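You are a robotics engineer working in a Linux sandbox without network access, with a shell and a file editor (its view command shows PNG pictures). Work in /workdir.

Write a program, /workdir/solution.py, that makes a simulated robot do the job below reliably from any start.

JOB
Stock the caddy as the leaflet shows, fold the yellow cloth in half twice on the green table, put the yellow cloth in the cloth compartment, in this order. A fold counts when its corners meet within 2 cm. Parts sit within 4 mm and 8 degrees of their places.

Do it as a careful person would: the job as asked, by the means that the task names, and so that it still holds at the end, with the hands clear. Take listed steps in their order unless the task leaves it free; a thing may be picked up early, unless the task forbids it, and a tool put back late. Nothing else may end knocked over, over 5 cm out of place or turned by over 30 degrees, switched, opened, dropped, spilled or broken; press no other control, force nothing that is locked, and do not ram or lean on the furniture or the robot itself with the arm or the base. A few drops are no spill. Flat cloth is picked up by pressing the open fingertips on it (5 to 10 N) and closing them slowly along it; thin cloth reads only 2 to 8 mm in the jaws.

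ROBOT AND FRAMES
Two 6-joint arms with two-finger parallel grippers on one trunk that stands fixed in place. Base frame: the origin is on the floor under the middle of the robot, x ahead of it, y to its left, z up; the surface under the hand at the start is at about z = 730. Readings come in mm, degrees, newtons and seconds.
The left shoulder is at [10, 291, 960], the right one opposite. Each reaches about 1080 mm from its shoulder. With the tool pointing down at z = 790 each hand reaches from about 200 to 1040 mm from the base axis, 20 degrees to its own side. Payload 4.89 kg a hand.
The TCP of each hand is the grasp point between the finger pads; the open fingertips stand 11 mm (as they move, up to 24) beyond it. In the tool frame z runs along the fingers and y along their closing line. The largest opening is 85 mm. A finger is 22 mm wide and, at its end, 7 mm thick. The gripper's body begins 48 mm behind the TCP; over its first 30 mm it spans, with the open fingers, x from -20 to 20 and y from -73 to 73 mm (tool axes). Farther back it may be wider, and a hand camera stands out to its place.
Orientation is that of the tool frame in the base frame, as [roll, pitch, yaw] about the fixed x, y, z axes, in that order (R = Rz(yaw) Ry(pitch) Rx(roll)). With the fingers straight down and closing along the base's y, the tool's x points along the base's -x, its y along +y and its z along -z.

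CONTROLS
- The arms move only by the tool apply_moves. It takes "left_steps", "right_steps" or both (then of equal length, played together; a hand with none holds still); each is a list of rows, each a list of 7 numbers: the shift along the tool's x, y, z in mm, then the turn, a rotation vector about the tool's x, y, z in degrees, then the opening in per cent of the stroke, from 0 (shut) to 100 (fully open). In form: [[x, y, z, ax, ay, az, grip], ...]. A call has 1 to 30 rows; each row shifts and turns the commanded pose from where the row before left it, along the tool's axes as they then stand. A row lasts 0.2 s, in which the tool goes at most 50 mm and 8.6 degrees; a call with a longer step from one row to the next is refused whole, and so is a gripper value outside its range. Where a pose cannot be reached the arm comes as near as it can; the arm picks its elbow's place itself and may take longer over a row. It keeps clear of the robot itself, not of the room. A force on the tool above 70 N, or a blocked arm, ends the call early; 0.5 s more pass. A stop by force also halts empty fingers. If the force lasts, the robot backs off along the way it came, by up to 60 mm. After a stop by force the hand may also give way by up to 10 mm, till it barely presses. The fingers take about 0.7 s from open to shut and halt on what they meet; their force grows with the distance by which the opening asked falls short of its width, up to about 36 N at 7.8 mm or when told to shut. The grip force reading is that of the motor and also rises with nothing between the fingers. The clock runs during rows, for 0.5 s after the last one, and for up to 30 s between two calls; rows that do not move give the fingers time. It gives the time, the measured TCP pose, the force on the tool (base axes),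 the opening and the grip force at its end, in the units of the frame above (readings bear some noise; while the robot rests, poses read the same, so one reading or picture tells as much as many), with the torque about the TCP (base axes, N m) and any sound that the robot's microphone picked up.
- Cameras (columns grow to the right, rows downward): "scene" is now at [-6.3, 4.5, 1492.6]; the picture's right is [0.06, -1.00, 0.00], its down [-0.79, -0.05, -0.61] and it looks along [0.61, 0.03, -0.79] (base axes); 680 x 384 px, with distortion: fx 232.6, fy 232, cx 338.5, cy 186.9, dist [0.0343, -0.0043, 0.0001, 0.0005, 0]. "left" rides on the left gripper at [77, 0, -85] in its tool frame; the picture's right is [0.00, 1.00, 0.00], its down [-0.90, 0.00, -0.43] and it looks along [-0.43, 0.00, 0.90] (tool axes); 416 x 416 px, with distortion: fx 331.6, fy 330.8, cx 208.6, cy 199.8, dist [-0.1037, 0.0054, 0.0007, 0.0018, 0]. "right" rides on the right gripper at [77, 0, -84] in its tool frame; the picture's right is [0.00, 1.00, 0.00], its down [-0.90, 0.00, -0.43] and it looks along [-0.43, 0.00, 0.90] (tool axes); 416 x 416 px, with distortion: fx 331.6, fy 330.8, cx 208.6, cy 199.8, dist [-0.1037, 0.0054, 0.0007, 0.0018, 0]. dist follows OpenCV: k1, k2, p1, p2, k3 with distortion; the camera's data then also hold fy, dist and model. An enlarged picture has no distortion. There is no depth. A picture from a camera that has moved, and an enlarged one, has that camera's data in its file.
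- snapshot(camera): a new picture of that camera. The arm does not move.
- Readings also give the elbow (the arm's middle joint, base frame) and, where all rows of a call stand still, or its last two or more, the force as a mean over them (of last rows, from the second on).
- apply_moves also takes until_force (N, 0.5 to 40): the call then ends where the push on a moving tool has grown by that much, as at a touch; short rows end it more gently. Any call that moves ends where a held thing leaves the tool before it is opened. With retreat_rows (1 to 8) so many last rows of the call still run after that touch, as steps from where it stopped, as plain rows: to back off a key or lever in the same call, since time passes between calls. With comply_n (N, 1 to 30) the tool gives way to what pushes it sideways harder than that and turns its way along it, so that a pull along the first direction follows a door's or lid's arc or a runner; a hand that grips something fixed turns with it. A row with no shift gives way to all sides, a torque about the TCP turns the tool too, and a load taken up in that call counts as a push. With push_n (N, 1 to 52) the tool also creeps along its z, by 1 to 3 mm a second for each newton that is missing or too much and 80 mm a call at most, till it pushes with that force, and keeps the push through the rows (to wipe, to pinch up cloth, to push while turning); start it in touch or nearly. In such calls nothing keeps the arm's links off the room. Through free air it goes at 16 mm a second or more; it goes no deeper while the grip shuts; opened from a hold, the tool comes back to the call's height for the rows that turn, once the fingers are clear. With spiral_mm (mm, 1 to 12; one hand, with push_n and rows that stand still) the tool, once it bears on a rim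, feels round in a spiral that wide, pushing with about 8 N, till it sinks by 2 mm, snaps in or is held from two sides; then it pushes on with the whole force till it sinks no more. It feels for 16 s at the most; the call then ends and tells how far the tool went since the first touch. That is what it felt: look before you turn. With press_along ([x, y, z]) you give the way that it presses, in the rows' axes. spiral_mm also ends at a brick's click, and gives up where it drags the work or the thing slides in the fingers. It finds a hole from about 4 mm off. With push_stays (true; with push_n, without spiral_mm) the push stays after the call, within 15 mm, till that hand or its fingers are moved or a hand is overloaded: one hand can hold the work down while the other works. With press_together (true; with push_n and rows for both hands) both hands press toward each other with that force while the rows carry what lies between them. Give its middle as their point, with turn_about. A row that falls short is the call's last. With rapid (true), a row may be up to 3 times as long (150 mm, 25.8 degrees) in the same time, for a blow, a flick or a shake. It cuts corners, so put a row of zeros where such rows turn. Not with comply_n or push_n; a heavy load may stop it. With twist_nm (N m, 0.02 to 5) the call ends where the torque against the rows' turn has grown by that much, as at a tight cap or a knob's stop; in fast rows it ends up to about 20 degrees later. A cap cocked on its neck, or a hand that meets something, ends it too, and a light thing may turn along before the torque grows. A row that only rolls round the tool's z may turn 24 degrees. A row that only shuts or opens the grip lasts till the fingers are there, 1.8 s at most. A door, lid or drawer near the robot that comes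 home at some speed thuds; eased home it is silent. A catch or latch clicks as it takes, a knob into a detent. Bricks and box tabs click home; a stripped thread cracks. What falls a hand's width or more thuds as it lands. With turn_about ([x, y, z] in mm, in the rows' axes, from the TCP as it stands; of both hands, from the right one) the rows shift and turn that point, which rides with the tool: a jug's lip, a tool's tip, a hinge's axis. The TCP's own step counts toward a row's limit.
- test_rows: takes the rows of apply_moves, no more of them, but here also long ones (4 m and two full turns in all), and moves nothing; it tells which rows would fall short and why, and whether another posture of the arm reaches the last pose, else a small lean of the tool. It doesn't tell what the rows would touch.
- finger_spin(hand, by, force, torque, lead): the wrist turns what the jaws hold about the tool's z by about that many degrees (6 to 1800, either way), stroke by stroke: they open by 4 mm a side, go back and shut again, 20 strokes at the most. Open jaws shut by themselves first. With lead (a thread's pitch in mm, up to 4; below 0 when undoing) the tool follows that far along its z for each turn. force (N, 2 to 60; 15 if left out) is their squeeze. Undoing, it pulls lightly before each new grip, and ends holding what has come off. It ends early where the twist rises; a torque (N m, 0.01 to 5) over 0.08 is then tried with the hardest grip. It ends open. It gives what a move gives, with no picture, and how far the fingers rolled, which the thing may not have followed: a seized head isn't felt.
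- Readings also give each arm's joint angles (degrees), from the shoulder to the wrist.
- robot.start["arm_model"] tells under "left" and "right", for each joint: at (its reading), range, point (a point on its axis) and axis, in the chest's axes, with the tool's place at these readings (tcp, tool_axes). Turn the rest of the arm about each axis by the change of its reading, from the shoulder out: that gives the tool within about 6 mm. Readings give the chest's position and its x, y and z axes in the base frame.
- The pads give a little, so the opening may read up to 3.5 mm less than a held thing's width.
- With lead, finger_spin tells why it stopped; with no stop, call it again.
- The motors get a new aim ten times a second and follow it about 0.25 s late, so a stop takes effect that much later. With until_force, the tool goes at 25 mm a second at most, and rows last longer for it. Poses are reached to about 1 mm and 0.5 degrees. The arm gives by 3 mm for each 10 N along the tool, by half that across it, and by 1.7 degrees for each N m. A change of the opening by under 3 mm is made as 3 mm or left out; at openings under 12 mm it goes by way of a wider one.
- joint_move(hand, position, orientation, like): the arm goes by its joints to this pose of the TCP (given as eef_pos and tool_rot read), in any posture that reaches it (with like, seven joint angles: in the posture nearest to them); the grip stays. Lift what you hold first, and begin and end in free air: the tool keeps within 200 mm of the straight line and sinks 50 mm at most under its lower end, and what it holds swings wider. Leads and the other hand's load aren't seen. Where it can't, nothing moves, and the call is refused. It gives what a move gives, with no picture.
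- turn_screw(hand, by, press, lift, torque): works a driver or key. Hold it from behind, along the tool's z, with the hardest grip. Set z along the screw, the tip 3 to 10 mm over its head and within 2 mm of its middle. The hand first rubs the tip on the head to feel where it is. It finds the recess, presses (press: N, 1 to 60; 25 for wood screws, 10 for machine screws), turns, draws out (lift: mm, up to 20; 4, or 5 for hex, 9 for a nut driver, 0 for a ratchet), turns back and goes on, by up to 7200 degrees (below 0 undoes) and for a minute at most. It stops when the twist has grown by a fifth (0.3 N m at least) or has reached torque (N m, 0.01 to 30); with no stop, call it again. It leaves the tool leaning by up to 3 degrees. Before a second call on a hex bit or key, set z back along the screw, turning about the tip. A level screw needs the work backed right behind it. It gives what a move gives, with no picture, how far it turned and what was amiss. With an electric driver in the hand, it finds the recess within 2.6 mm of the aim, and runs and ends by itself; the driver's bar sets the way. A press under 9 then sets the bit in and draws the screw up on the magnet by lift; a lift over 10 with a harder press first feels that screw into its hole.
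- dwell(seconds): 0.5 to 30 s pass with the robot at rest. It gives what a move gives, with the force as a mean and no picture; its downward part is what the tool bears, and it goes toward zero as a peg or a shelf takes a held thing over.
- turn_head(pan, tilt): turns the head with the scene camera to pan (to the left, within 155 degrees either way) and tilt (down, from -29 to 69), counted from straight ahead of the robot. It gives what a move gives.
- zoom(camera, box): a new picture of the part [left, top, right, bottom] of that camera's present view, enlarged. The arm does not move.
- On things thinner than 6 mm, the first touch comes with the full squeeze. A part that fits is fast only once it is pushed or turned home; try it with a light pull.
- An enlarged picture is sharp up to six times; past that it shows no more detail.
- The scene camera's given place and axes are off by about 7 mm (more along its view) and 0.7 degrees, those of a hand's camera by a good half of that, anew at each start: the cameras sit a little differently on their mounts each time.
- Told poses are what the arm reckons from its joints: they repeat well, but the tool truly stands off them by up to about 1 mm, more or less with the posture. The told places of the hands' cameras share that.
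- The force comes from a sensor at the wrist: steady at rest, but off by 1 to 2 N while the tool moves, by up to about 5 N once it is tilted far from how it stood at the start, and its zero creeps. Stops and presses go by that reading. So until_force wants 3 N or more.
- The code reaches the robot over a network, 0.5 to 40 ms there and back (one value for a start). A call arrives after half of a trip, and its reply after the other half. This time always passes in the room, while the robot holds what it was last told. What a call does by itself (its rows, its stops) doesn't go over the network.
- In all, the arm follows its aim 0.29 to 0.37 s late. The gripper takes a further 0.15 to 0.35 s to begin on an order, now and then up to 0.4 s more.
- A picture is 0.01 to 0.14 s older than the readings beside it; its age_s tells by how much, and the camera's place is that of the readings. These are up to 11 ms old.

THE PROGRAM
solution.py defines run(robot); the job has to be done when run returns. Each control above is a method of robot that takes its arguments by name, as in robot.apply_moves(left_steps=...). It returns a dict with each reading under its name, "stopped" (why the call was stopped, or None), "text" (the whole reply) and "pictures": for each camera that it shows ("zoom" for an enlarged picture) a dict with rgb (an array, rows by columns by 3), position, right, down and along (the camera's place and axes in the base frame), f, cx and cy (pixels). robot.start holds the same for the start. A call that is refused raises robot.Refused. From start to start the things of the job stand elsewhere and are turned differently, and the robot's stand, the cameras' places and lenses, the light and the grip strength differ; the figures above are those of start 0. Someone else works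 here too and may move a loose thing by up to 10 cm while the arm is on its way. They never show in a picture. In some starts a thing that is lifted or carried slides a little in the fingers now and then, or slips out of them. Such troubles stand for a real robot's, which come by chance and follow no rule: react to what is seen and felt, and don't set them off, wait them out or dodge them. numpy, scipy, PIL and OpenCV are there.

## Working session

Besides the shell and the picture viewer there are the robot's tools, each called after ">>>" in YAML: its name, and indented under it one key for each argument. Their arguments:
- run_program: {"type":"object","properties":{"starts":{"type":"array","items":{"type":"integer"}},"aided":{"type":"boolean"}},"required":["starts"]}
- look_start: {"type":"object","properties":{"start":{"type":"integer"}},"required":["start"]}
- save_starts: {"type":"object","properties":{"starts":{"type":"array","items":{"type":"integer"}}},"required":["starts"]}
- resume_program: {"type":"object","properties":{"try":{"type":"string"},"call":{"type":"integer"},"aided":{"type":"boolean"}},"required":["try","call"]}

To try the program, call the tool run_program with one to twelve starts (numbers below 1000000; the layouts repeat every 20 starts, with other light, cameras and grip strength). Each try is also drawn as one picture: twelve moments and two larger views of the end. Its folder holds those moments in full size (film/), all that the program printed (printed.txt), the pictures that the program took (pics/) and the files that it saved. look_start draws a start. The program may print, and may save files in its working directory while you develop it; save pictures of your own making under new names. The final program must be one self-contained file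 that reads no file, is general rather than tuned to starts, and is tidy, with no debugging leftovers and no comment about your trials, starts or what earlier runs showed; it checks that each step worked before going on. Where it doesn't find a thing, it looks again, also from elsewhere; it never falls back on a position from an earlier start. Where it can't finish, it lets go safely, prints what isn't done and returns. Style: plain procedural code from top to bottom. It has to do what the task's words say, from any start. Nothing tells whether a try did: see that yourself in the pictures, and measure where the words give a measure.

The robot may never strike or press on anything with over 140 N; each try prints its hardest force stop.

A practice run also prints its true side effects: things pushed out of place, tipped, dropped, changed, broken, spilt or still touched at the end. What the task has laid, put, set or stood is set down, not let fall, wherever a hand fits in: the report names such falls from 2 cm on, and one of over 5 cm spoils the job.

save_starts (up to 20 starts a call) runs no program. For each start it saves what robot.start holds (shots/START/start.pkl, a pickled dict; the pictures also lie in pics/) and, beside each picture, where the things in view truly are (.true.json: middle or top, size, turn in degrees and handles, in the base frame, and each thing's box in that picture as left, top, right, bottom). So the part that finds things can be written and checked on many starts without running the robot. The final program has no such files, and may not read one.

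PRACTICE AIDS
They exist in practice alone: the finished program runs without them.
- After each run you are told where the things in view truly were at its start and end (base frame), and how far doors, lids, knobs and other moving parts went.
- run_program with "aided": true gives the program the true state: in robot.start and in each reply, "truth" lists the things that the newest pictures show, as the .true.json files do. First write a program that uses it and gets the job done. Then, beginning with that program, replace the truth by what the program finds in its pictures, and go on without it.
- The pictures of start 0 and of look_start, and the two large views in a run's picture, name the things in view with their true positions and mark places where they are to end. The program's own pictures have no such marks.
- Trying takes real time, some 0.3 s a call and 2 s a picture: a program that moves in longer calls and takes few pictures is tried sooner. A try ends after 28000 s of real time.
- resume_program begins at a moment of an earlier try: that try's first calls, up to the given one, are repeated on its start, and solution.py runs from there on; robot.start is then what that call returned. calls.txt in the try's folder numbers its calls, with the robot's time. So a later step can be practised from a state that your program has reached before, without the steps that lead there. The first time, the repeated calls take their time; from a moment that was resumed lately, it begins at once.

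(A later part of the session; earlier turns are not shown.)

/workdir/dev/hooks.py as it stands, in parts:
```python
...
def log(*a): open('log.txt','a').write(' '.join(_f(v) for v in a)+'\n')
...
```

>>> run_program:
  starts: [0,1,2,3,4,6,7,11,13,16,17,19]
  aided: true

```text
start 0: the program ran to its end; ended at 556 s after 206 calls; force stops 0; side effects: none; picture: runs/031_start0/film.png
truly, at the start (base frame, mm): contact spray can middle [747.0, -401.0, 778.0], turned 171.0 degrees; screen cleaner middle [442.0, -277.0, 775.0], turned 162.0 degrees; dusting brush middle [653.0, -380.0, 768.0], turned -91.0 degrees; solder dispenser middle [745.0, -260.0, 761.0], turned 87.0 degrees; heat paste middle [655.0, -486.0, 749.0], turned -60.0 degrees; orange tape roll middle [615.0, -293.0, 739.0], turned 176.0 degrees; fuse pack middle [599.0, -402.0, 745.0], turned 14.0 degrees; yellow cloth middle [707.0, 153.0, 746.0], its own corners [[601.0, 190.0, 735.0], [647.0, 145.0, 733.0], [738.0, 56.0, 731.0], [735.0, 212.0, 755.0]], 32% lying open; green table top [748.0, 28.0, 730.0], turned -90.0 degrees; cloth compartment top [669.0, -140.0, 736.0], turned -90.0 degrees; grey caddy middle [603.0, -140.0, 744.0], turned -90.0 degrees; folded blue t-shirt middle [638.0, -752.0, 759.0], turned -89.0 degrees
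truly, at the end (base frame, mm): contact spray can middle [747.0, -401.0, 778.0], turned 171.0 degrees; screen cleaner middle [442.0, -277.0, 775.0], turned 162.0 degrees; dusting brush middle [653.0, -380.0, 768.0], turned -91.0 degrees; solder dispenser middle [745.0, -260.0, 761.0], turned 87.0 degrees; heat paste middle [655.0, -486.0, 749.0], turned -60.0 degrees; orange tape roll middle [615.0, -293.0, 739.0], turned 176.0 degrees; fuse pack middle [599.0, -402.0, 745.0], turned 14.0 degrees; yellow cloth middle [664.0, -161.0, 745.0], its own corners [[745.0, -107.0, 737.0], [756.0, -165.0, 753.0], [746.0, -117.0, 737.0], [714.0, -128.0, 736.0]], 24% lying open; green table top [748.0, 28.0, 730.0], turned -90.0 degrees; cloth compartment top [669.0, -140.0, 736.0], turned -90.0 degrees; folded blue t-shirt middle [638.0, -752.0, 759.0], turned -89.0 degrees; grey caddy middle [603.0, -140.0, 744.0], turned -90.0 degrees; folded blue t-shirt middle [634.0, -762.0, 739.0], turned -91.0 degrees; leaflet middle [944.0, -100.0, 863.0], turned -90.0 degrees

start 1: the program ran to its end; ended at 450 s after 173 calls; force stops 0; side effects: none; picture: runs/031_start1/film.png
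truly, at the start (base frame, mm): contact spray can middle [537.0, -349.0, 778.0], turned 21.0 degrees; screen cleaner middle [703.0, -366.0, 775.0], turned -22.0 degrees; dusting brush middle [649.0, -239.0, 768.0], turned 165.0 degrees; solder dispenser middle [774.0, -432.0, 761.0], turned 26.0 degrees; heat paste middle [706.0, -239.0, 749.0], turned 78.0 degrees; orange tape roll middle [632.0, -403.0, 739.0], turned -75.0 degrees; fuse pack middle [786.0, -234.0, 745.0], turned -59.0 degrees; yellow cloth middle [697.0, 168.0, 752.0], its own corners [[603.0, 175.0, 740.0], [665.0, 158.0, 730.0], [784.0, 118.0, 731.0], [667.0, 207.0, 732.0]], 20% lying open; green table top [798.0, 77.0, 730.0], turned -90.0 degrees; cloth compartment top [719.0, -90.0, 736.0], turned -90.0 degrees; grey caddy middle [653.0, -90.0, 744.0], turned -90.0 degrees
truly, at the end (base frame, mm): contact spray can middle [537.0, -349.0, 778.0], turned 21.0 degrees; screen cleaner middle [703.0, -366.0, 775.0], turned -22.0 degrees; dusting brush middle [649.0, -239.0, 768.0], turned 165.0 degrees; solder dispenser middle [774.0, -432.0, 761.0], turned 26.0 degrees; heat paste middle [706.0, -239.0, 749.0], turned 78.0 degrees; orange tape roll middle [632.0, -403.0, 739.0], turned -75.0 degrees; fuse pack middle [786.0, -234.0, 745.0], turned -59.0 degrees; yellow cloth middle [708.0, -100.0, 742.0], its own corners [[785.0, -44.0, 738.0], [768.0, -46.0, 739.0], [728.0, -11.0, 740.0], [779.0, -49.0, 737.0]], 28% lying open; green table top [798.0, 77.0, 730.0], turned -90.0 degrees; cloth compartment top [719.0, -90.0, 736.0], turned -90.0 degrees; folded blue t-shirt middle [688.0, -702.0, 759.0], turned -89.0 degrees; grey caddy middle [653.0, -90.0, 744.0], turned -90.0 degrees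; folded blue t-shirt middle [684.0, -712.0, 739.0], turned -91.0 degrees

start 2: the program ran to its end; ended at 444 s after 170 calls; force stops 0; side effects: none; picture: runs/031_start2/film.png
truly, at the start (base frame, mm): contact spray can middle [638.0, -415.0, 778.0], turned 61.0 degrees; screen cleaner middle [759.0, -301.0, 775.0], turned -152.0 degrees; dusting brush middle [483.0, -220.0, 768.0], turned 94.0 degrees; solder dispenser middle [503.0, -321.0, 761.0], turned 51.0 degrees; heat paste middle [651.0, -254.0, 749.0], turned -109.0 degrees; orange tape roll middle [572.0, -276.0, 739.0], turned -106.0 degrees; fuse pack middle [518.0, -370.0, 745.0], turned 99.0 degrees; yellow cloth middle [614.0, 165.0, 753.0], its own corners [[528.0, 190.0, 737.0], [576.0, 127.0, 731.0], [685.0, 92.0, 731.0], [590.0, 226.0, 731.0]], 20% lying open; green table top [748.0, 77.0, 730.0], turned -90.0 degrees; cloth compartment top [669.0, -90.0, 736.0], turned -90.0 degrees; grey caddy middle [603.0, -90.0, 744.0], turned -90.0 degrees
truly, at the end (base frame, mm): contact spray can middle [638.0, -415.0, 778.0], turned 61.0 degrees; screen cleaner middle [759.0, -301.0, 775.0], turned -152.0 degrees; dusting brush middle [483.0, -220.0, 768.0], turned 94.0 degrees; solder dispenser middle [503.0, -321.0, 761.0], turned 51.0 degrees; heat paste middle [651.0, -254.0, 749.0], turned -109.0 degrees; orange tape roll middle [572.0, -276.0, 739.0], turned -106.0 degrees; fuse pack middle [518.0, -370.0, 745.0], turned 99.0 degrees; yellow cloth middle [623.0, 204.0, 732.0], its own corners [[761.0, 332.0, 736.0], [727.0, 82.0, 731.0], [487.0, 81.0, 731.0], [496.0, 351.0, 732.0]], 95% lying open; green table top [748.0, 77.0, 730.0], turned -90.0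 degrees; cloth compartment top [669.0, -90.0, 736.0], turned -90.0 degrees; grey caddy middle [603.0, -90.0, 744.0], turned -90.0 degrees; leaflet middle [940.0, -4.0, 863.0], turned -83.0 degrees; blue drive module middle [548.0, 720.0, 741.0], turned -90.0 degrees

start 3: the program ran to its end; ended at 539 s after 213 calls; force stops 0; side effects: none; picture: runs/031_start3/film.png
truly, at the start (base frame, mm): contact spray can middle [926.0, -363.0, 778.0], turned 41.0 degrees; screen cleaner middle [646.0, -278.0, 775.0], turned -167.0 degrees; dusting brush middle [552.0, -340.0, 768.0], turned 93.0 degrees; solder dispenser middle [641.0, -413.0, 761.0], turned 41.0 degrees; heat paste middle [857.0, -160.0, 749.0], turned 9.0 degrees; orange tape roll middle [805.0, -426.0, 739.0], turned 127.0 degrees; fuse pack middle [724.0, -302.0, 745.0], turned -2.0 degrees; yellow cloth middle [696.0, 179.0, 746.0], its own corners [[607.0, 249.0, 735.0], [641.0, 184.0, 731.0], [723.0, 81.0, 731.0], [770.0, 237.0, 736.0]], 29% lying open; green table top [798.0, 77.0, 730.0], turned -90.0 degrees; cloth compartment top [719.0, -90.0, 736.0], turned -90.0 degrees; grey caddy middle [653.0, -90.0, 744.0], turned -90.0 degrees
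truly, at the end (base frame, mm): contact spray can middle [926.0, -363.0, 778.0], turned 41.0 degrees; screen cleaner middle [646.0, -278.0, 775.0], turned -167.0 degrees; dusting brush middle [552.0, -340.0, 768.0], turned 93.0 degrees; solder dispenser middle [641.0, -413.0, 761.0], turned 41.0 degrees; heat paste middle [857.0, -160.0, 749.0], turned 9.0 degrees; orange tape roll middle [805.0, -426.0, 739.0], turned 127.0 degrees; fuse pack middle [724.0, -302.0, 745.0], turned -2.0 degrees; yellow cloth middle [732.0, -111.0, 745.0], its own corners [[804.0, -109.0, 737.0], [738.0, -55.0, 739.0], [794.0, -27.0, 738.0], [788.0, -109.0, 742.0]], 28% lying open; green table top [798.0, 77.0, 730.0], turned -90.0 degrees; cloth compartment top [719.0, -90.0, 736.0], turned -90.0 degrees; folded blue t-shirt middle [688.0, -702.0, 759.0], turned -89.0 degrees; grey caddy middle [653.0, -90.0, 744.0], turned -90.0 degrees; folded blue t-shirt middle [684.0, -712.0, 739.0], turned -91.0 degrees

start 4: the program ran to its end; ended at 476 s after 191 calls; force stops 0; side effects: none; picture: runs/031_start4/film.png
truly, at the start (base frame, mm): contact spray can middle [622.0, -284.0, 778.0], turned 38.0 degrees; screen cleaner middle [518.0, -470.0, 775.0], turned 66.0 degrees; dusting brush middle [764.0, -387.0, 768.0], turned 63.0 degrees; solder dispenser middle [619.0, -477.0, 761.0], turned -106.0 degrees; heat paste middle [634.0, -412.0, 749.0], turned -118.0 degrees; orange tape roll middle [701.0, -469.0, 739.0], turned 102.0 degrees; fuse pack middle [860.0, -151.0, 745.0], turned -73.0 degrees; yellow cloth middle [724.0, 212.0, 750.0], its own corners [[631.0, 226.0, 732.0], [696.0, 205.0, 731.0], [835.0, 177.0, 731.0], [705.0, 236.0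, 737.0]], 22% lying open; green table top [798.0, 28.0, 730.0], turned -90.0 degrees; cloth compartment top [719.0, -140.0, 736.0], turned -90.0 degrees; grey caddy middle [653.0, -140.0, 744.0], turned -90.0 degrees
truly, at the end (base frame, mm): contact spray can middle [622.0, -284.0, 778.0], turned 38.0 degrees; screen cleaner middle [518.0, -470.0, 775.0], turned 66.0 degrees; dusting brush middle [764.0, -387.0, 768.0], turned 63.0 degrees; solder dispenser middle [619.0, -477.0, 761.0], turned -106.0 degrees; heat paste middle [634.0, -412.0, 749.0], turned -118.0 degrees; orange tape roll middle [701.0, -469.0, 739.0], turned 102.0 degrees; fuse pack middle [860.0, -151.0, 745.0], turned -73.0 degrees; yellow cloth middle [688.0, -143.0, 749.0], its own corners [[745.0, -91.0, 737.0], [682.0, -108.0, 738.0], [723.0, -68.0, 737.0], [742.0, -90.0, 737.0]], 20% lying open; green table top [798.0, 28.0, 730.0], turned -90.0 degrees; cloth compartment top [719.0, -140.0, 736.0], turned -90.0 degrees; folded blue t-shirt middle [688.0, -752.0, 759.0], turned -89.0 degrees; grey caddy middle [653.0, -140.0, 744.0], turned -90.0 degrees; folded blue t-shirt middle [684.0, -762.0, 739.0], turned -91.0 degrees

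start 6: the program ran to its end; ended at 423 s after 172 calls; force stops 0; side effects: none; picture: runs/031_start6/film.png
truly, at the start (base frame, mm): contact spray can middle [602.0, -442.0, 778.0], turned -20.0 degrees; screen cleaner middle [524.0, -222.0, 775.0], turned -118.0 degrees; dusting brush middle [591.0, -220.0, 768.0], turned -63.0 degrees; solder dispenser middle [532.0, -313.0, 761.0], turned -17.0 degrees; heat paste middle [618.0, -330.0, 749.0], turned -134.0 degrees; orange tape roll middle [777.0, -283.0, 739.0], turned 138.0 degrees; fuse pack middle [461.0, -322.0, 745.0], turned -6.0 degrees; yellow cloth middle [654.0, 283.0, 749.0], its own corners [[555.0, 275.0, 735.0], [609.0, 260.0, 731.0], [727.0, 216.0, 731.0], [654.0, 322.0, 750.0]], 27% lying open; green table top [748.0, 77.0, 730.0], turned -90.0 degrees; cloth compartment top [669.0, -90.0, 736.0], turned -90.0 degrees; grey caddy middle [603.0, -90.0, 744.0], turned -90.0 degrees; leaflet middle [956.0, -208.0, 863.0], turned -82.0 degrees
truly, at the end (base frame, mm): contact spray can middle [602.0, -442.0, 778.0], turned -20.0 degrees; screen cleaner middle [524.0, -222.0, 775.0], turned -118.0 degrees; dusting brush middle [591.0, -220.0, 768.0], turned -63.0 degrees; solder dispenser middle [532.0, -313.0, 761.0], turned -17.0 degrees; heat paste middle [618.0, -330.0, 749.0], turned -134.0 degrees; orange tape roll middle [777.0, -283.0, 739.0], turned 138.0 degrees; fuse pack middle [461.0, -322.0, 745.0], turned -6.0 degrees; yellow cloth middle [660.0, -110.0, 744.0], its own corners [[732.0, -93.0, 737.0], [702.0, -32.0, 737.0], [687.0, -20.0, 753.0], [745.0, -110.0, 737.0]], 26% lying open; green table top [748.0, 77.0, 730.0], turned -90.0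 degrees; cloth compartment top [669.0, -90.0, 736.0], turned -90.0 degrees; folded blue t-shirt middle [638.0, -702.0, 759.0], turned -89.0 degrees; grey caddy middle [603.0, -90.0, 744.0], turned -90.0 degrees; folded blue t-shirt middle [634.0, -712.0, 739.0], turned -91.0 degrees; leaflet middle [956.0, -208.0, 863.0], turned -82.0 degrees

start 7: the program ran to its end; ended at 431 s after 166 calls; force stops 0; side effects: none; picture: runs/031_start7/film.png
truly, at the start (base frame, mm): contact spray can middle [567.0, -401.0, 778.0], turned -62.0 degrees; screen cleaner middle [529.0, -324.0, 775.0], turned 109.0 degrees; dusting brush middle [681.0, -279.0, 768.0], turned 154.0 degrees; solder dispenser middle [510.0, -444.0, 761.0], turned 134.0 degrees; heat paste middle [743.0, -307.0, 749.0], turned 160.0 degrees; orange tape roll middle [792.0, -434.0, 739.0], turned -178.0 degrees; fuse pack middle [460.0, -281.0, 745.0], turned -52.0 degrees; yellow cloth middle [634.0, 149.0, 748.0], its own corners [[541.0, 184.0, 736.0], [581.0, 135.0, 731.0], [693.0, 65.0, 731.0], [655.0, 209.0, 741.0]], 24% lying open; green table top [748.0, 27.0, 730.0], turned -90.0 degrees; cloth compartment top [669.0, -140.0, 736.0], turned -90.0 degrees; grey caddy middle [603.0, -140.0, 744.0], turned -90.0 degrees
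truly, at the end (base frame, mm): contact spray can middle [567.0, -401.0, 778.0], turned -62.0 degrees; screen cleaner middle [529.0, -324.0, 775.0], turned 109.0 degrees; dusting brush middle [681.0, -279.0, 768.0], turned 154.0 degrees; solder dispenser middle [510.0, -444.0, 761.0], turned 134.0 degrees; heat paste middle [743.0, -307.0, 749.0], turned 160.0 degrees; orange tape roll middle [792.0, -434.0, 739.0], turned -178.0 degrees; fuse pack middle [460.0, -281.0, 745.0], turned -52.0 degrees; yellow cloth middle [594.0, 227.0, 737.0], its own corners [[605.0, 417.0, 735.0], [629.0, 234.0, 733.0], [608.0, 31.0, 732.0], [613.0, 272.0, 739.0]], 53% lying open; green table top [748.0, 27.0, 730.0], turned -90.0 degrees; cloth compartment top [669.0, -140.0, 736.0], turned -90.0 degrees; grey caddy middle [603.0, -140.0, 744.0], turned -90.0 degrees; leaflet middle [966.0, -95.0, 863.0], turned -92.0 degrees

start 11: the program ran to its end; ended at 403 s after 180 calls; force stops 5, the hardest at 70 N; side effects: none; picture: runs/031_start11/film.png
truly, at the start (base frame, mm): contact spray can middle [720.0, -187.0, 778.0], turned 178.0 degrees; screen cleaner middle [635.0, -388.0, 775.0], turned -154.0 degrees; dusting brush middle [791.0, -225.0, 768.0], turned 110.0 degrees; solder dispenser middle [547.0, -234.0, 761.0], turned 74.0 degrees; heat paste middle [492.0, -269.0, 749.0], turned -49.0 degrees; orange tape roll middle [490.0, -379.0, 739.0], turned 105.0 degrees; fuse pack middle [658.0, -212.0, 745.0], turned -158.0 degrees; yellow cloth middle [625.0, 322.0, 746.0], its own corners [[528.0, 359.0, 733.0], [579.0, 323.0, 731.0], [692.0, 241.0, 731.0], [642.0, 381.0, 734.0]], 24% lying open; green table top [698.0, 127.0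, 730.0], turned -90.0 degrees; cloth compartment top [619.0, -40.0, 736.0], turned -90.0 degrees; grey caddy middle [553.0, -40.0, 744.0], turned -90.0 degrees; leaflet middle [843.0, 78.0, 863.0], turned -91.0 degrees
truly, at the end (base frame, mm): contact spray can middle [720.0, -187.0, 778.0], turned 178.0 degrees; screen cleaner middle [635.0, -388.0, 775.0], turned -154.0 degrees; dusting brush middle [791.0, -225.0, 768.0], turned 110.0 degrees; solder dispenser middle [547.0, -234.0, 761.0], turned 74.0 degrees; heat paste middle [492.0, -269.0, 749.0], turned -49.0 degrees; orange tape roll middle [490.0, -379.0, 739.0], turned 105.0 degrees; fuse pack middle [658.0, -212.0, 745.0], turned -158.0 degrees; yellow cloth middle [464.0, 242.0, 737.0], its own corners [[533.0, 282.0, 739.0], [502.0, 290.0, 733.0], [524.0, 328.0, 739.0], [501.0, 313.0, 732.0]], 26% lying open; green table top [698.0, 127.0, 730.0], turned -90.0 degrees; cloth compartment top [619.0, -40.0, 736.0], turned -90.0 degrees; grey caddy middle [553.0, -40.0, 744.0], turned -90.0 degrees; leaflet middle [843.0, 78.0, 863.0], turned -91.0 degrees

start 13: the program ran to its end; ended at 509 s after 207 calls; force stops 0; side effects: none; picture: runs/031_start13/film.png
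truly, at the start (base frame, mm): contact spray can middle [788.0, -204.0, 778.0], turned -46.0 degrees; screen cleaner middle [734.0, -298.0, 775.0], turned 81.0 degrees; dusting brush middle [797.0, -120.0, 768.0], turned -13.0 degrees; solder dispenser middle [937.0, -167.0, 761.0], turned -3.0 degrees; heat paste middle [873.0, -221.0, 749.0], turned -175.0 degrees; orange tape roll middle [875.0, -129.0, 739.0], turned 7.0 degrees; fuse pack middle [593.0, -260.0, 745.0], turned -180.0 degrees; yellow cloth middle [821.0, 394.0, 751.0], its own corners [[732.0, 382.0, 735.0], [785.0, 374.0, 730.0], [914.0, 369.0, 731.0], [783.0, 452.0, 731.0]], 20% lying open; green table top [898.0, 177.0, 730.0], turned -90.0 degrees; cloth compartment top [819.0, 10.0, 736.0], turned -90.0 degrees; grey caddy middle [753.0, 10.0, 744.0], turned -90.0 degrees; folded blue t-shirt middle [788.0, -602.0, 759.0], turned -89.0 degrees; folded blue t-shirt middle [784.0, -612.0, 739.0], turned -91.0 degrees
truly, at the end (base frame, mm): contact spray can middle [788.0, -204.0, 778.0], turned -46.0 degrees; screen cleaner middle [734.0, -298.0, 775.0], turned 81.0 degrees; dusting brush middle [797.0, -120.0, 768.0], turned -13.0 degrees; solder dispenser middle [937.0, -167.0, 761.0], turned -3.0 degrees; heat paste middle [873.0, -221.0, 749.0], turned -175.0 degrees; orange tape roll middle [875.0, -129.0, 739.0], turned 7.0 degrees; fuse pack middle [593.0, -260.0, 745.0], turned -180.0 degrees; yellow cloth middle [800.0, 5.0, 744.0], its own corners [[859.0, 64.0, 748.0], [829.0, 74.0, 737.0], [845.0, 88.0, 737.0], [860.0, 45.0, 753.0]], 24% lying open; green table top [898.0, 177.0, 730.0], turned -90.0 degrees; cloth compartment top [819.0, 10.0, 736.0], turned -90.0 degrees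; grey caddy middle [753.0, 10.0, 744.0], turned -90.0 degrees; folded blue t-shirt middle [788.0, -602.0, 759.0], turned -89.0 degrees; folded blue t-shirt middle [784.0, -612.0, 739.0], turned -91.0 degrees; leaflet middle [1053.0, 85.0, 863.0], turned -89.0 degrees

start 16: the program ran to its end; ended at 569 s after 220 calls; force stops 0; side effects: none; picture: runs/031_start16/film.png
truly, at the start (base frame, mm): contact spray can middle [569.0, -203.0, 778.0], turned -150.0 degrees; screen cleaner middle [559.0, -261.0, 775.0], turned -2.0 degrees; dusting brush middle [873.0, -204.0, 768.0], turned 80.0 degrees; solder dispenser middle [504.0, -191.0, 761.0], turned 170.0 degrees; heat paste middle [803.0, -336.0, 749.0], turned -118.0 degrees; orange tape roll middle [643.0, -309.0, 739.0], turned 94.0 degrees; fuse pack middle [788.0, -257.0, 745.0], turned 124.0 degrees; yellow cloth middle [742.0, 244.0, 747.0], its own corners [[661.0, 299.0, 731.0], [683.0, 232.0, 731.0], [812.0, 161.0, 731.0], [759.0, 279.0, 742.0]], 24% lying open; green table top [798.0, 127.0, 730.0], turned -90.0 degrees; cloth compartment top [719.0, -40.0, 736.0], turned -90.0 degrees; grey caddy middle [653.0, -40.0, 744.0], turned -90.0 degrees
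truly, at the end (base frame, mm): contact spray can middle [569.0, -203.0, 778.0], turned -150.0 degrees; screen cleaner middle [559.0, -261.0, 775.0], turned -2.0 degrees; dusting brush middle [873.0, -204.0, 768.0], turned 80.0 degrees; solder dispenser middle [504.0, -191.0, 761.0], turned 170.0 degrees; heat paste middle [803.0, -336.0, 749.0], turned -118.0 degrees; orange tape roll middle [643.0, -309.0, 739.0], turned 94.0 degrees; fuse pack middle [788.0, -257.0, 745.0], turned 124.0 degrees; yellow cloth middle [711.0, -49.0, 741.0], its own corners [[762.0, 21.0, 738.0], [753.0, -2.0, 743.0], [797.0, 7.0, 737.0], [761.0, 15.0, 756.0]], 27% lying open; green table top [798.0, 127.0, 730.0], turned -90.0 degrees; cloth compartment top [719.0, -40.0, 736.0], turned -90.0 degrees; folded blue t-shirt middle [688.0, -652.0, 759.0], turned -89.0 degrees; grey caddy middle [653.0, -40.0, 744.0], turned -90.0 degrees; folded blue t-shirt middle [684.0, -662.0, 739.0], turned -91.0 degrees

start 17: the program ran to its end; ended at 322 s after 132 calls; force stops 0; side effects: none; picture: runs/031_start17/film.png
truly, at the start (base frame, mm): contact spray can middle [803.0, -142.0, 778.0], turned 37.0 degrees; screen cleaner middle [788.0, -304.0, 775.0], turned 10.0 degrees; dusting brush middle [809.0, -204.0, 768.0], turned 106.0 degrees; solder dispenser middle [971.0, -89.0, 761.0], turned -59.0 degrees; heat paste middle [929.0, -225.0, 749.0], turned -16.0 degrees; orange tape roll middle [712.0, -179.0, 739.0], turned -96.0 degrees; fuse pack middle [627.0, -226.0, 745.0], turned 150.0 degrees; yellow cloth middle [784.0, 297.0, 750.0], its own corners [[689.0, 281.0, 739.0], [750.0, 279.0, 731.0], [889.0, 261.0, 731.0], [728.0, 325.0,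 731.0]], 21% lying open; green table top [898.0, 177.0, 730.0], turned -90.0 degrees; cloth compartment top [819.0, 10.0, 736.0], turned -90.0 degrees; grey caddy middle [753.0, 10.0, 744.0], turned -90.0 degrees
truly, at the end (base frame, mm): contact spray can middle [803.0, -142.0, 778.0], turned 37.0 degrees; screen cleaner middle [788.0, -304.0, 775.0], turned 10.0 degrees; dusting brush middle [809.0, -204.0, 768.0], turned 106.0 degrees; solder dispenser middle [971.0, -89.0, 761.0], turned -59.0 degrees; heat paste middle [929.0, -225.0, 749.0], turned -16.0 degrees; orange tape roll middle [712.0, -179.0, 739.0], turned -96.0 degrees; fuse pack middle [627.0, -226.0, 745.0], turned 150.0 degrees; yellow cloth middle [815.0, 7.0, 741.0], its own corners [[890.0, 75.0, 737.0], [865.0, 65.0, 743.0], [847.0, 85.0, 745.0], [873.0, 79.0, 737.0]], 27% lying open; green table top [898.0, 177.0, 730.0], turned -90.0 degrees; cloth compartment top [819.0, 10.0, 736.0], turned -90.0 degrees; grey caddy middle [753.0, 10.0, 744.0], turned -90.0 degrees; folded blue t-shirt middle [788.0, -602.0, 759.0], turned -89.0 degrees; folded blue t-shirt middle [784.0, -612.0, 739.0], turned -91.0 degrees

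start 19: the program ran to its end; ended at 431 s after 177 calls; force stops 0; side effects: none; picture: runs/031_start19/film.png
truly, at the start (base frame, mm): contact spray can middle [553.0, -350.0, 778.0], turned 18.0 degrees; screen cleaner middle [631.0, -348.0, 775.0], turned 35.0 degrees; dusting brush middle [630.0, -273.0, 768.0], turned -142.0 degrees; solder dispenser middle [859.0, -335.0, 761.0], turned -119.0 degrees; heat paste middle [716.0, -287.0, 749.0], turned 70.0 degrees; orange tape roll middle [660.0, -470.0, 739.0], turned -155.0 degrees; fuse pack middle [796.0, -377.0, 745.0], turned 118.0 degrees; yellow cloth middle [725.0, 131.0, 748.0], its own corners [[627.0, 170.0, 738.0], [650.0, 109.0, 731.0], [761.0, 36.0, 731.0], [758.0, 181.0, 759.0]], 26% lying open; green table top [848.0, 27.0, 730.0], turned -90.0 degrees; cloth compartment top [769.0, -140.0, 736.0], turned -90.0 degrees; grey caddy middle [703.0, -140.0, 744.0], turned -90.0 degrees
truly, at the end (base frame, mm): contact spray can middle [553.0, -350.0, 778.0], turned 18.0 degrees; screen cleaner middle [631.0, -348.0, 775.0], turned 35.0 degrees; dusting brush middle [630.0, -273.0, 768.0], turned -142.0 degrees; solder dispenser middle [859.0, -335.0, 761.0], turned -119.0 degrees; heat paste middle [716.0, -287.0, 749.0], turned 70.0 degrees; orange tape roll middle [660.0, -470.0, 739.0], turned -155.0 degrees; fuse pack middle [796.0, -377.0, 745.0], turned 118.0 degrees; yellow cloth middle [755.0, -147.0, 744.0], its own corners [[818.0, -78.0, 749.0], [821.0, -95.0, 749.0], [847.0, -121.0, 737.0], [792.0, -84.0, 736.0]], 25% lying open; green table top [848.0, 27.0, 730.0], turned -90.0 degrees; cloth compartment top [769.0, -140.0, 736.0], turned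 -90.0 degrees; grey caddy middle [703.0, -140.0, 744.0], turned -90.0 degrees; folded blue t-shirt middle [738.0, -752.0, 759.0], turned -89.0 degrees; folded blue t-shirt middle [734.0, -762.0, 739.0], turned -91.0 degrees
```

```bash
cd /workdir; cat > sum.sh <<'E'
#!/bin/bash
r=$1; shift
for s in "$@"; do echo "== $s"; grep -E '^(LOOK|NOTE|FLAT|FOLD|STOW)' runs/${r}_start$s/log.txt | sed -e 's/sides //; s/open //' | cut -c1-170 | awk '/^NOTE edge/{printf "%s%s%s ",$3,substr($4,2,1),substr($5,1,1); next} /^NOTE square /{printf "SQ %s ", $3; next} /^NOTE squared/{next} /^LOOK/{printf "%s %s|", $2,$6; next} /^NOTE variant/{printf "v%s ",$3; next} {print}'; done
E
chmod +x sum.sh; ./sum.sh 031 0 1 2 3 4 6 7 11 13 16 17 19
```

```text
== 0
v9 1 0.32|2 0.45|1tt 3 0.43|4 0.33|1tt 5 0.32|6 0.37|1tt 7 0.52|-1rt 8 0.94|1rr 9 0.90|-1rr 10 0.96|SQ -6.2 11 0.99|1rr 12 0.92|-1rr 13 0.95|FLAT 410.9 (256 256 266 269 375 365) 5.0
14 0.51|FOLD1 453.9 (11 260 30 270 270 260)
15 0.27|FOLD2 498.2 (14 27 32 21 16 9) ((3 4 4) (3 -9 -1) (-2 18 -1) (-5 -14 -2))
16 0.26|FOLD3 32 526.8 (46 48 29 21 10 37) ((-4 14 2) (13 -29 -1) (5 18 1) (-14 -4 -2))
17 0.24|STOW False 32 555.9 (61 52 34 37 10 58) ((5 22 -4) (16 -36 12) (6 12 -4) (-26 1 -5)) [70.8 11.1 4.8]
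== 1
v0 1 0.21|2 0.45|1tt 3 0.44|-1rt 4 0.82|1rr 5 0.94|-1rr 6 0.98|SQ 5.0 7 0.98|1rr 8 0.96|-1rr 9 0.96|FLAT 274.6 (261 272 271 261 381 372) 4.4
10 0.47|FOLD1 321.7 (9 272 11 275 281 267)
11 0.26|FOLD2 366.6 (13 13 32 32 23 25) ((9 11 0) (-1 3 2) (-13 6 0) (5 -21 -1))
12 0.26|FOLD3 44 394.7 (18 8 38 31 23 30) ((13 4 0) (-5 6 2) (-8 13 0) (0 -24 0))
13 0.27|FOLD4 32 422.3 (23 41 53 12 51 16) ((18 0 -1) (-2 -11 3) (-28 21 0) (14 -11 -1))
14 0.27|STOW False 44 450.3 (17 53 64 8 66 12) ((20 -6 0) (3 -8 0) (-37 26 2) (14 -12 -2)) [46.0 53.2 2.5]
== 2
v11 1 0.19|2 0.33|1rt 3 0.58|-1rr 4 0.86|1rr 5 0.90|-1rr 6 0.79|-1rr 7 0.96|1rr 8 0.90|-1rr 9 0.92|1rr 10 0.91|-1rr 11 0.88|1rr 12 0.91|SQ 17.7 NOTE dev cap
== 3
v10 1 0.28|2 0.40|1tt 3 0.34|4 0.37|-1tt 5 0.65|1tt 6 0.91|-1rr 7 0.93|1rr 8 0.96|-1rr 9 0.94|1rr 10 0.88|-1rr 11 0.94|SQ 9.5 12 0.96|SQ -12.5 13 0.95|FLAT 397.9 (232 236 268 271 388 318) 16.9
14 0.49|FOLD1 441.7 (30 253 8 275 282 246)
15 0.26|FOLD2 484.9 (58 55 31 21 21 39) ((18 11 -1) (-26 -26 1) (0 22 2) (8 -8 -2))
16 0.28|FOLD3 44 512.1 (77 52 62 19 64 63) ((32 -16 -1) (-43 3 1) (-3 37 1) (14 -23 -1))
17 0.27|STOW True 32 539.0 (85 63 82 17 83 74) ((23 -34 -2) (-43 20 0) (13 48 -1) (7 -34 3)) [61.6 15.8 3.0]
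== 4
v0 1 0.22|2 0.49|3 0.49|-1rt 4 0.47|5 0.39|1tt 6 0.69|-1rt 7 0.94|1rr 8 0.94|-1rr 9 0.95|1rr 10 0.98|FLAT 301.1 (270 269 273 273 386 381) -3.3
11 0.50|FOLD1 344.6 (275 3 275 3 278 273)
12 0.25|FOLD2 395.2 (63 50 25 2 27 63) ((21 2 -2) (-38 -20 2) (-2 15 1) (20 4 -2))
13 0.25|FOLD3 44 421.6 (63 56 36 4 41 61) ((21 -10 -2) (-42 -8 2) (2 26 2) (19 -6 -2))
14 0.24|FOLD4 32 448.8 (80 72 33 8 39 73) ((26 -8 -2) (-54 -13 0) (8 26 2) (20 -5 -2))
15 0.18|STOW False 44 476.2 (65 57 29 3 32 63) ((22 -2 0) (-41 -19 1) (0 21 0) (19 -1 0)) [4.5 50.1 1.25]
== 6
v3 1 0.26|2 0.45|-1tt 3 0.14|4 0.20|5 0.56|-1tr 6 0.78|1rr 7 0.92|-1rr 8 0.97|SQ 5.8 9 0.97|SQ -6.9 10 0.99|FLAT 266.5 (272 269 268 276 380 388) 7.2
11 0.49|FOLD1 306.3 (8 271 13 277 276 273)
12 0.26|FOLD2 347.4 (23 18 27 7 26 27) ((10 -2 -3) (-10 8 -7) (-12 4 10) (10 -8 0))
13 0.29|FOLD3 32 372.3 (110 17 107 9 100 116) ((29 -42 -3) (-31 50 -3) (-23 43 10) (26 -51 -3))
14 0.29|FOLD4 44 397.3 (84 35 119 5 115 88) ((27 -40 -4) (-14 32 -4) (-38 54 10) (26 -46 -4))
15 0.25|STOW False 32 423.4 (68 25 108 21 87 89) ((16 -29 -4) (-14 32 -4) (-30 44 12) (28 -46 -4)) [46.7 27.6 5.0]
== 7
v1 1 0.23|2 0.45|3 0.44|-1tt 4 0.73|-1rr 5 0.92|1rr 6 0.99|-1rr 7 0.92|1rr 8 0.90|-1rr 9 0.90|1rr 10 0.93|-1rr 11 0.93|1rr 12 0.89|NOTE dev cap
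== 11
v2 1 0.22|2 0.42|-1tt 3 0.51|1rt 4 0.88|-1rr 5 0.90|1rr 6 0.89|-1rr 7 0.96|SQ 15.2 8 0.97|SQ -13.4 9 0.97|FLAT 264.0 (268 269 267 269 391 367) 13.5
10 0.50|FOLD1 289.5 (32 269 29 265 291 244)
11 0.26|FOLD2 332.0 (24 22 12 29 28 13) ((15 -12 1) (-8 -6 3) (1 12 -3) (-9 6 -1))
12 0.26|FOLD3 44 355.7 (25 36 19 43 45 24) ((16 -21 0) (-6 -12 -3) (2 22 3) (-12 11 -1))
13 0.27|FOLD4 32 381.1 (39 47 28 48 51 24) ((22 -23 2) (-16 -14 -2) (8 26 3) (-14 10 -3))
14 0.14|15 0.25|STOW True 44 403.3 (33 44 28 45 47 23) ((18 -21 3) (-13 -13 -3) (9 25 3) (-14 10 -4)) [-103.5 343.9 -0.25]
== 13
v3 1 0.20|2 0.44|-1tt 3 0.62|-1rr 4 0.84|1rr 5 0.91|-1rr 6 0.95|1rr 7 0.89|-1rr 8 0.95|1rr 9 0.88|-1rr 10 0.91|SQ 8.1 11 0.93|SQ -5.3 12 0.96|FLAT 369.9 (276 267 260 241 380 358) 7.6
13 0.50|FOLD1 412.4 (277 14 265 22 271 269)
14 0.27|FOLD2 455.9 (32 8 51 23 30 50) ((9 -6 5) (-10 16 -6) (-3 20 -5) (5 -30 7))
15 0.26|FOLD3 32 483.0 (29 9 49 22 28 49) ((5 -7 4) (-9 16 -8) (0 18 -6) (5 -28 10))
16 0.22|STOW False 32 509.4 (33 21 48 20 30 45) ((11 -4 4) (-19 6 -7) (-3 20 -7) (12 -23 9)) [29.4 58.5 7.8]
== 16
v7 1 0.24|2 0.33|-1rt 3 0.38|4 0.35|1tr 5 0.34|6 0.41|-1tt 7 0.82|1rr 8 0.93|-1rr 9 0.94|1rr 10 0.94|-1rr 11 0.91|1rr 12 0.90|SQ 5.7 13 0.95|SQ -9.6 14 0.95|FLAT 426.9 (263 262 260 266 388 355) 12.4
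15 0.49|FOLD1 468.1 (26 261 18 269 283 247)
16 0.27|FOLD2 514.4 (20 47 39 16 40 23) ((-9 8 -4) (-16 -11 -1) (30 -1 -6) (-5 5 11))
17 0.27|FOLD3 32 540.7 (21 51 44 20 46 24) ((-9 10 -6) (-18 -8 -1) (33 -8 -5) (-5 6 13))
18 0.25|STOW True 44 568.6 (25 45 41 19 38 23) ((-6 11 -6) (-15 -12 0) (29 -3 -6) (-7 5 12)) [49.4 50.1 7.5]
== 17
v8 1 0.20|2 0.43|1tt 3 0.63|-1rt 4 0.94|SQ -13.4 5 0.99|FLAT 150.2 (272 273 272 267 386 381) 4.2
6 0.50|FOLD1 195.7 (275 9 271 12 282 264)
7 0.26|FOLD2 237.7 (25 9 16 21 23 10) ((12 -12 -4) (-6 6 1) (2 6 7) (-8 -2 -4))
8 0.26|FOLD3 44 265.1 (30 16 19 28 44 9) ((22 -11 -6) (-6 -2 2) (-13 11 8) (-2 3 -5))
9 0.26|FOLD4 32 292.8 (29 16 24 19 42 14) ((21 -3 -5) (-7 -5 2) (-18 6 7) (3 3 -4))
10 0.25|STOW True 44 322.2 (28 27 28 17 45 17) ((21 -1 -4) (-4 -11 2) (-22 9 4) (4 3 -4)) [49.1 66.2 4.5]
== 19
v7 1 0.27|2 0.31|1tt 3 0.44|4 0.34|-1tt 5 0.35|6 0.42|1tt 7 0.40|-1tr 8 0.95|SQ -6.8 9 0.96|SQ 7.8 10 0.98|FLAT 268.0 (255 271 266 268 393 356) -8.3
11 0.50|FOLD1 311.3 (20 270 25 267 287 250)
12 0.27|FOLD2 352.7 (4 36 42 18 39 17) ((-3 9 7) (-3 5 6) (21 -18 -7) (-14 5 -7))
13 0.25|FOLD3 32 378.7 (17 33 55 19 48 29) ((0 15 4) (4 -1 6) (14 -30 -6) (-16 16 -6))
14 0.25|FOLD4 44 404.0 (17 38 58 16 53 24) ((-3 17 3) (1 1 6) (19 -31 -4) (-17 14 -4))
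15 0.24|STOW True 44 431.1 (17 39 66 30 53 34) ((-2 16 6) (2 0 6) (28 -26 -6) (-28 10 -7)) [50.5 45.0 6.8]
```

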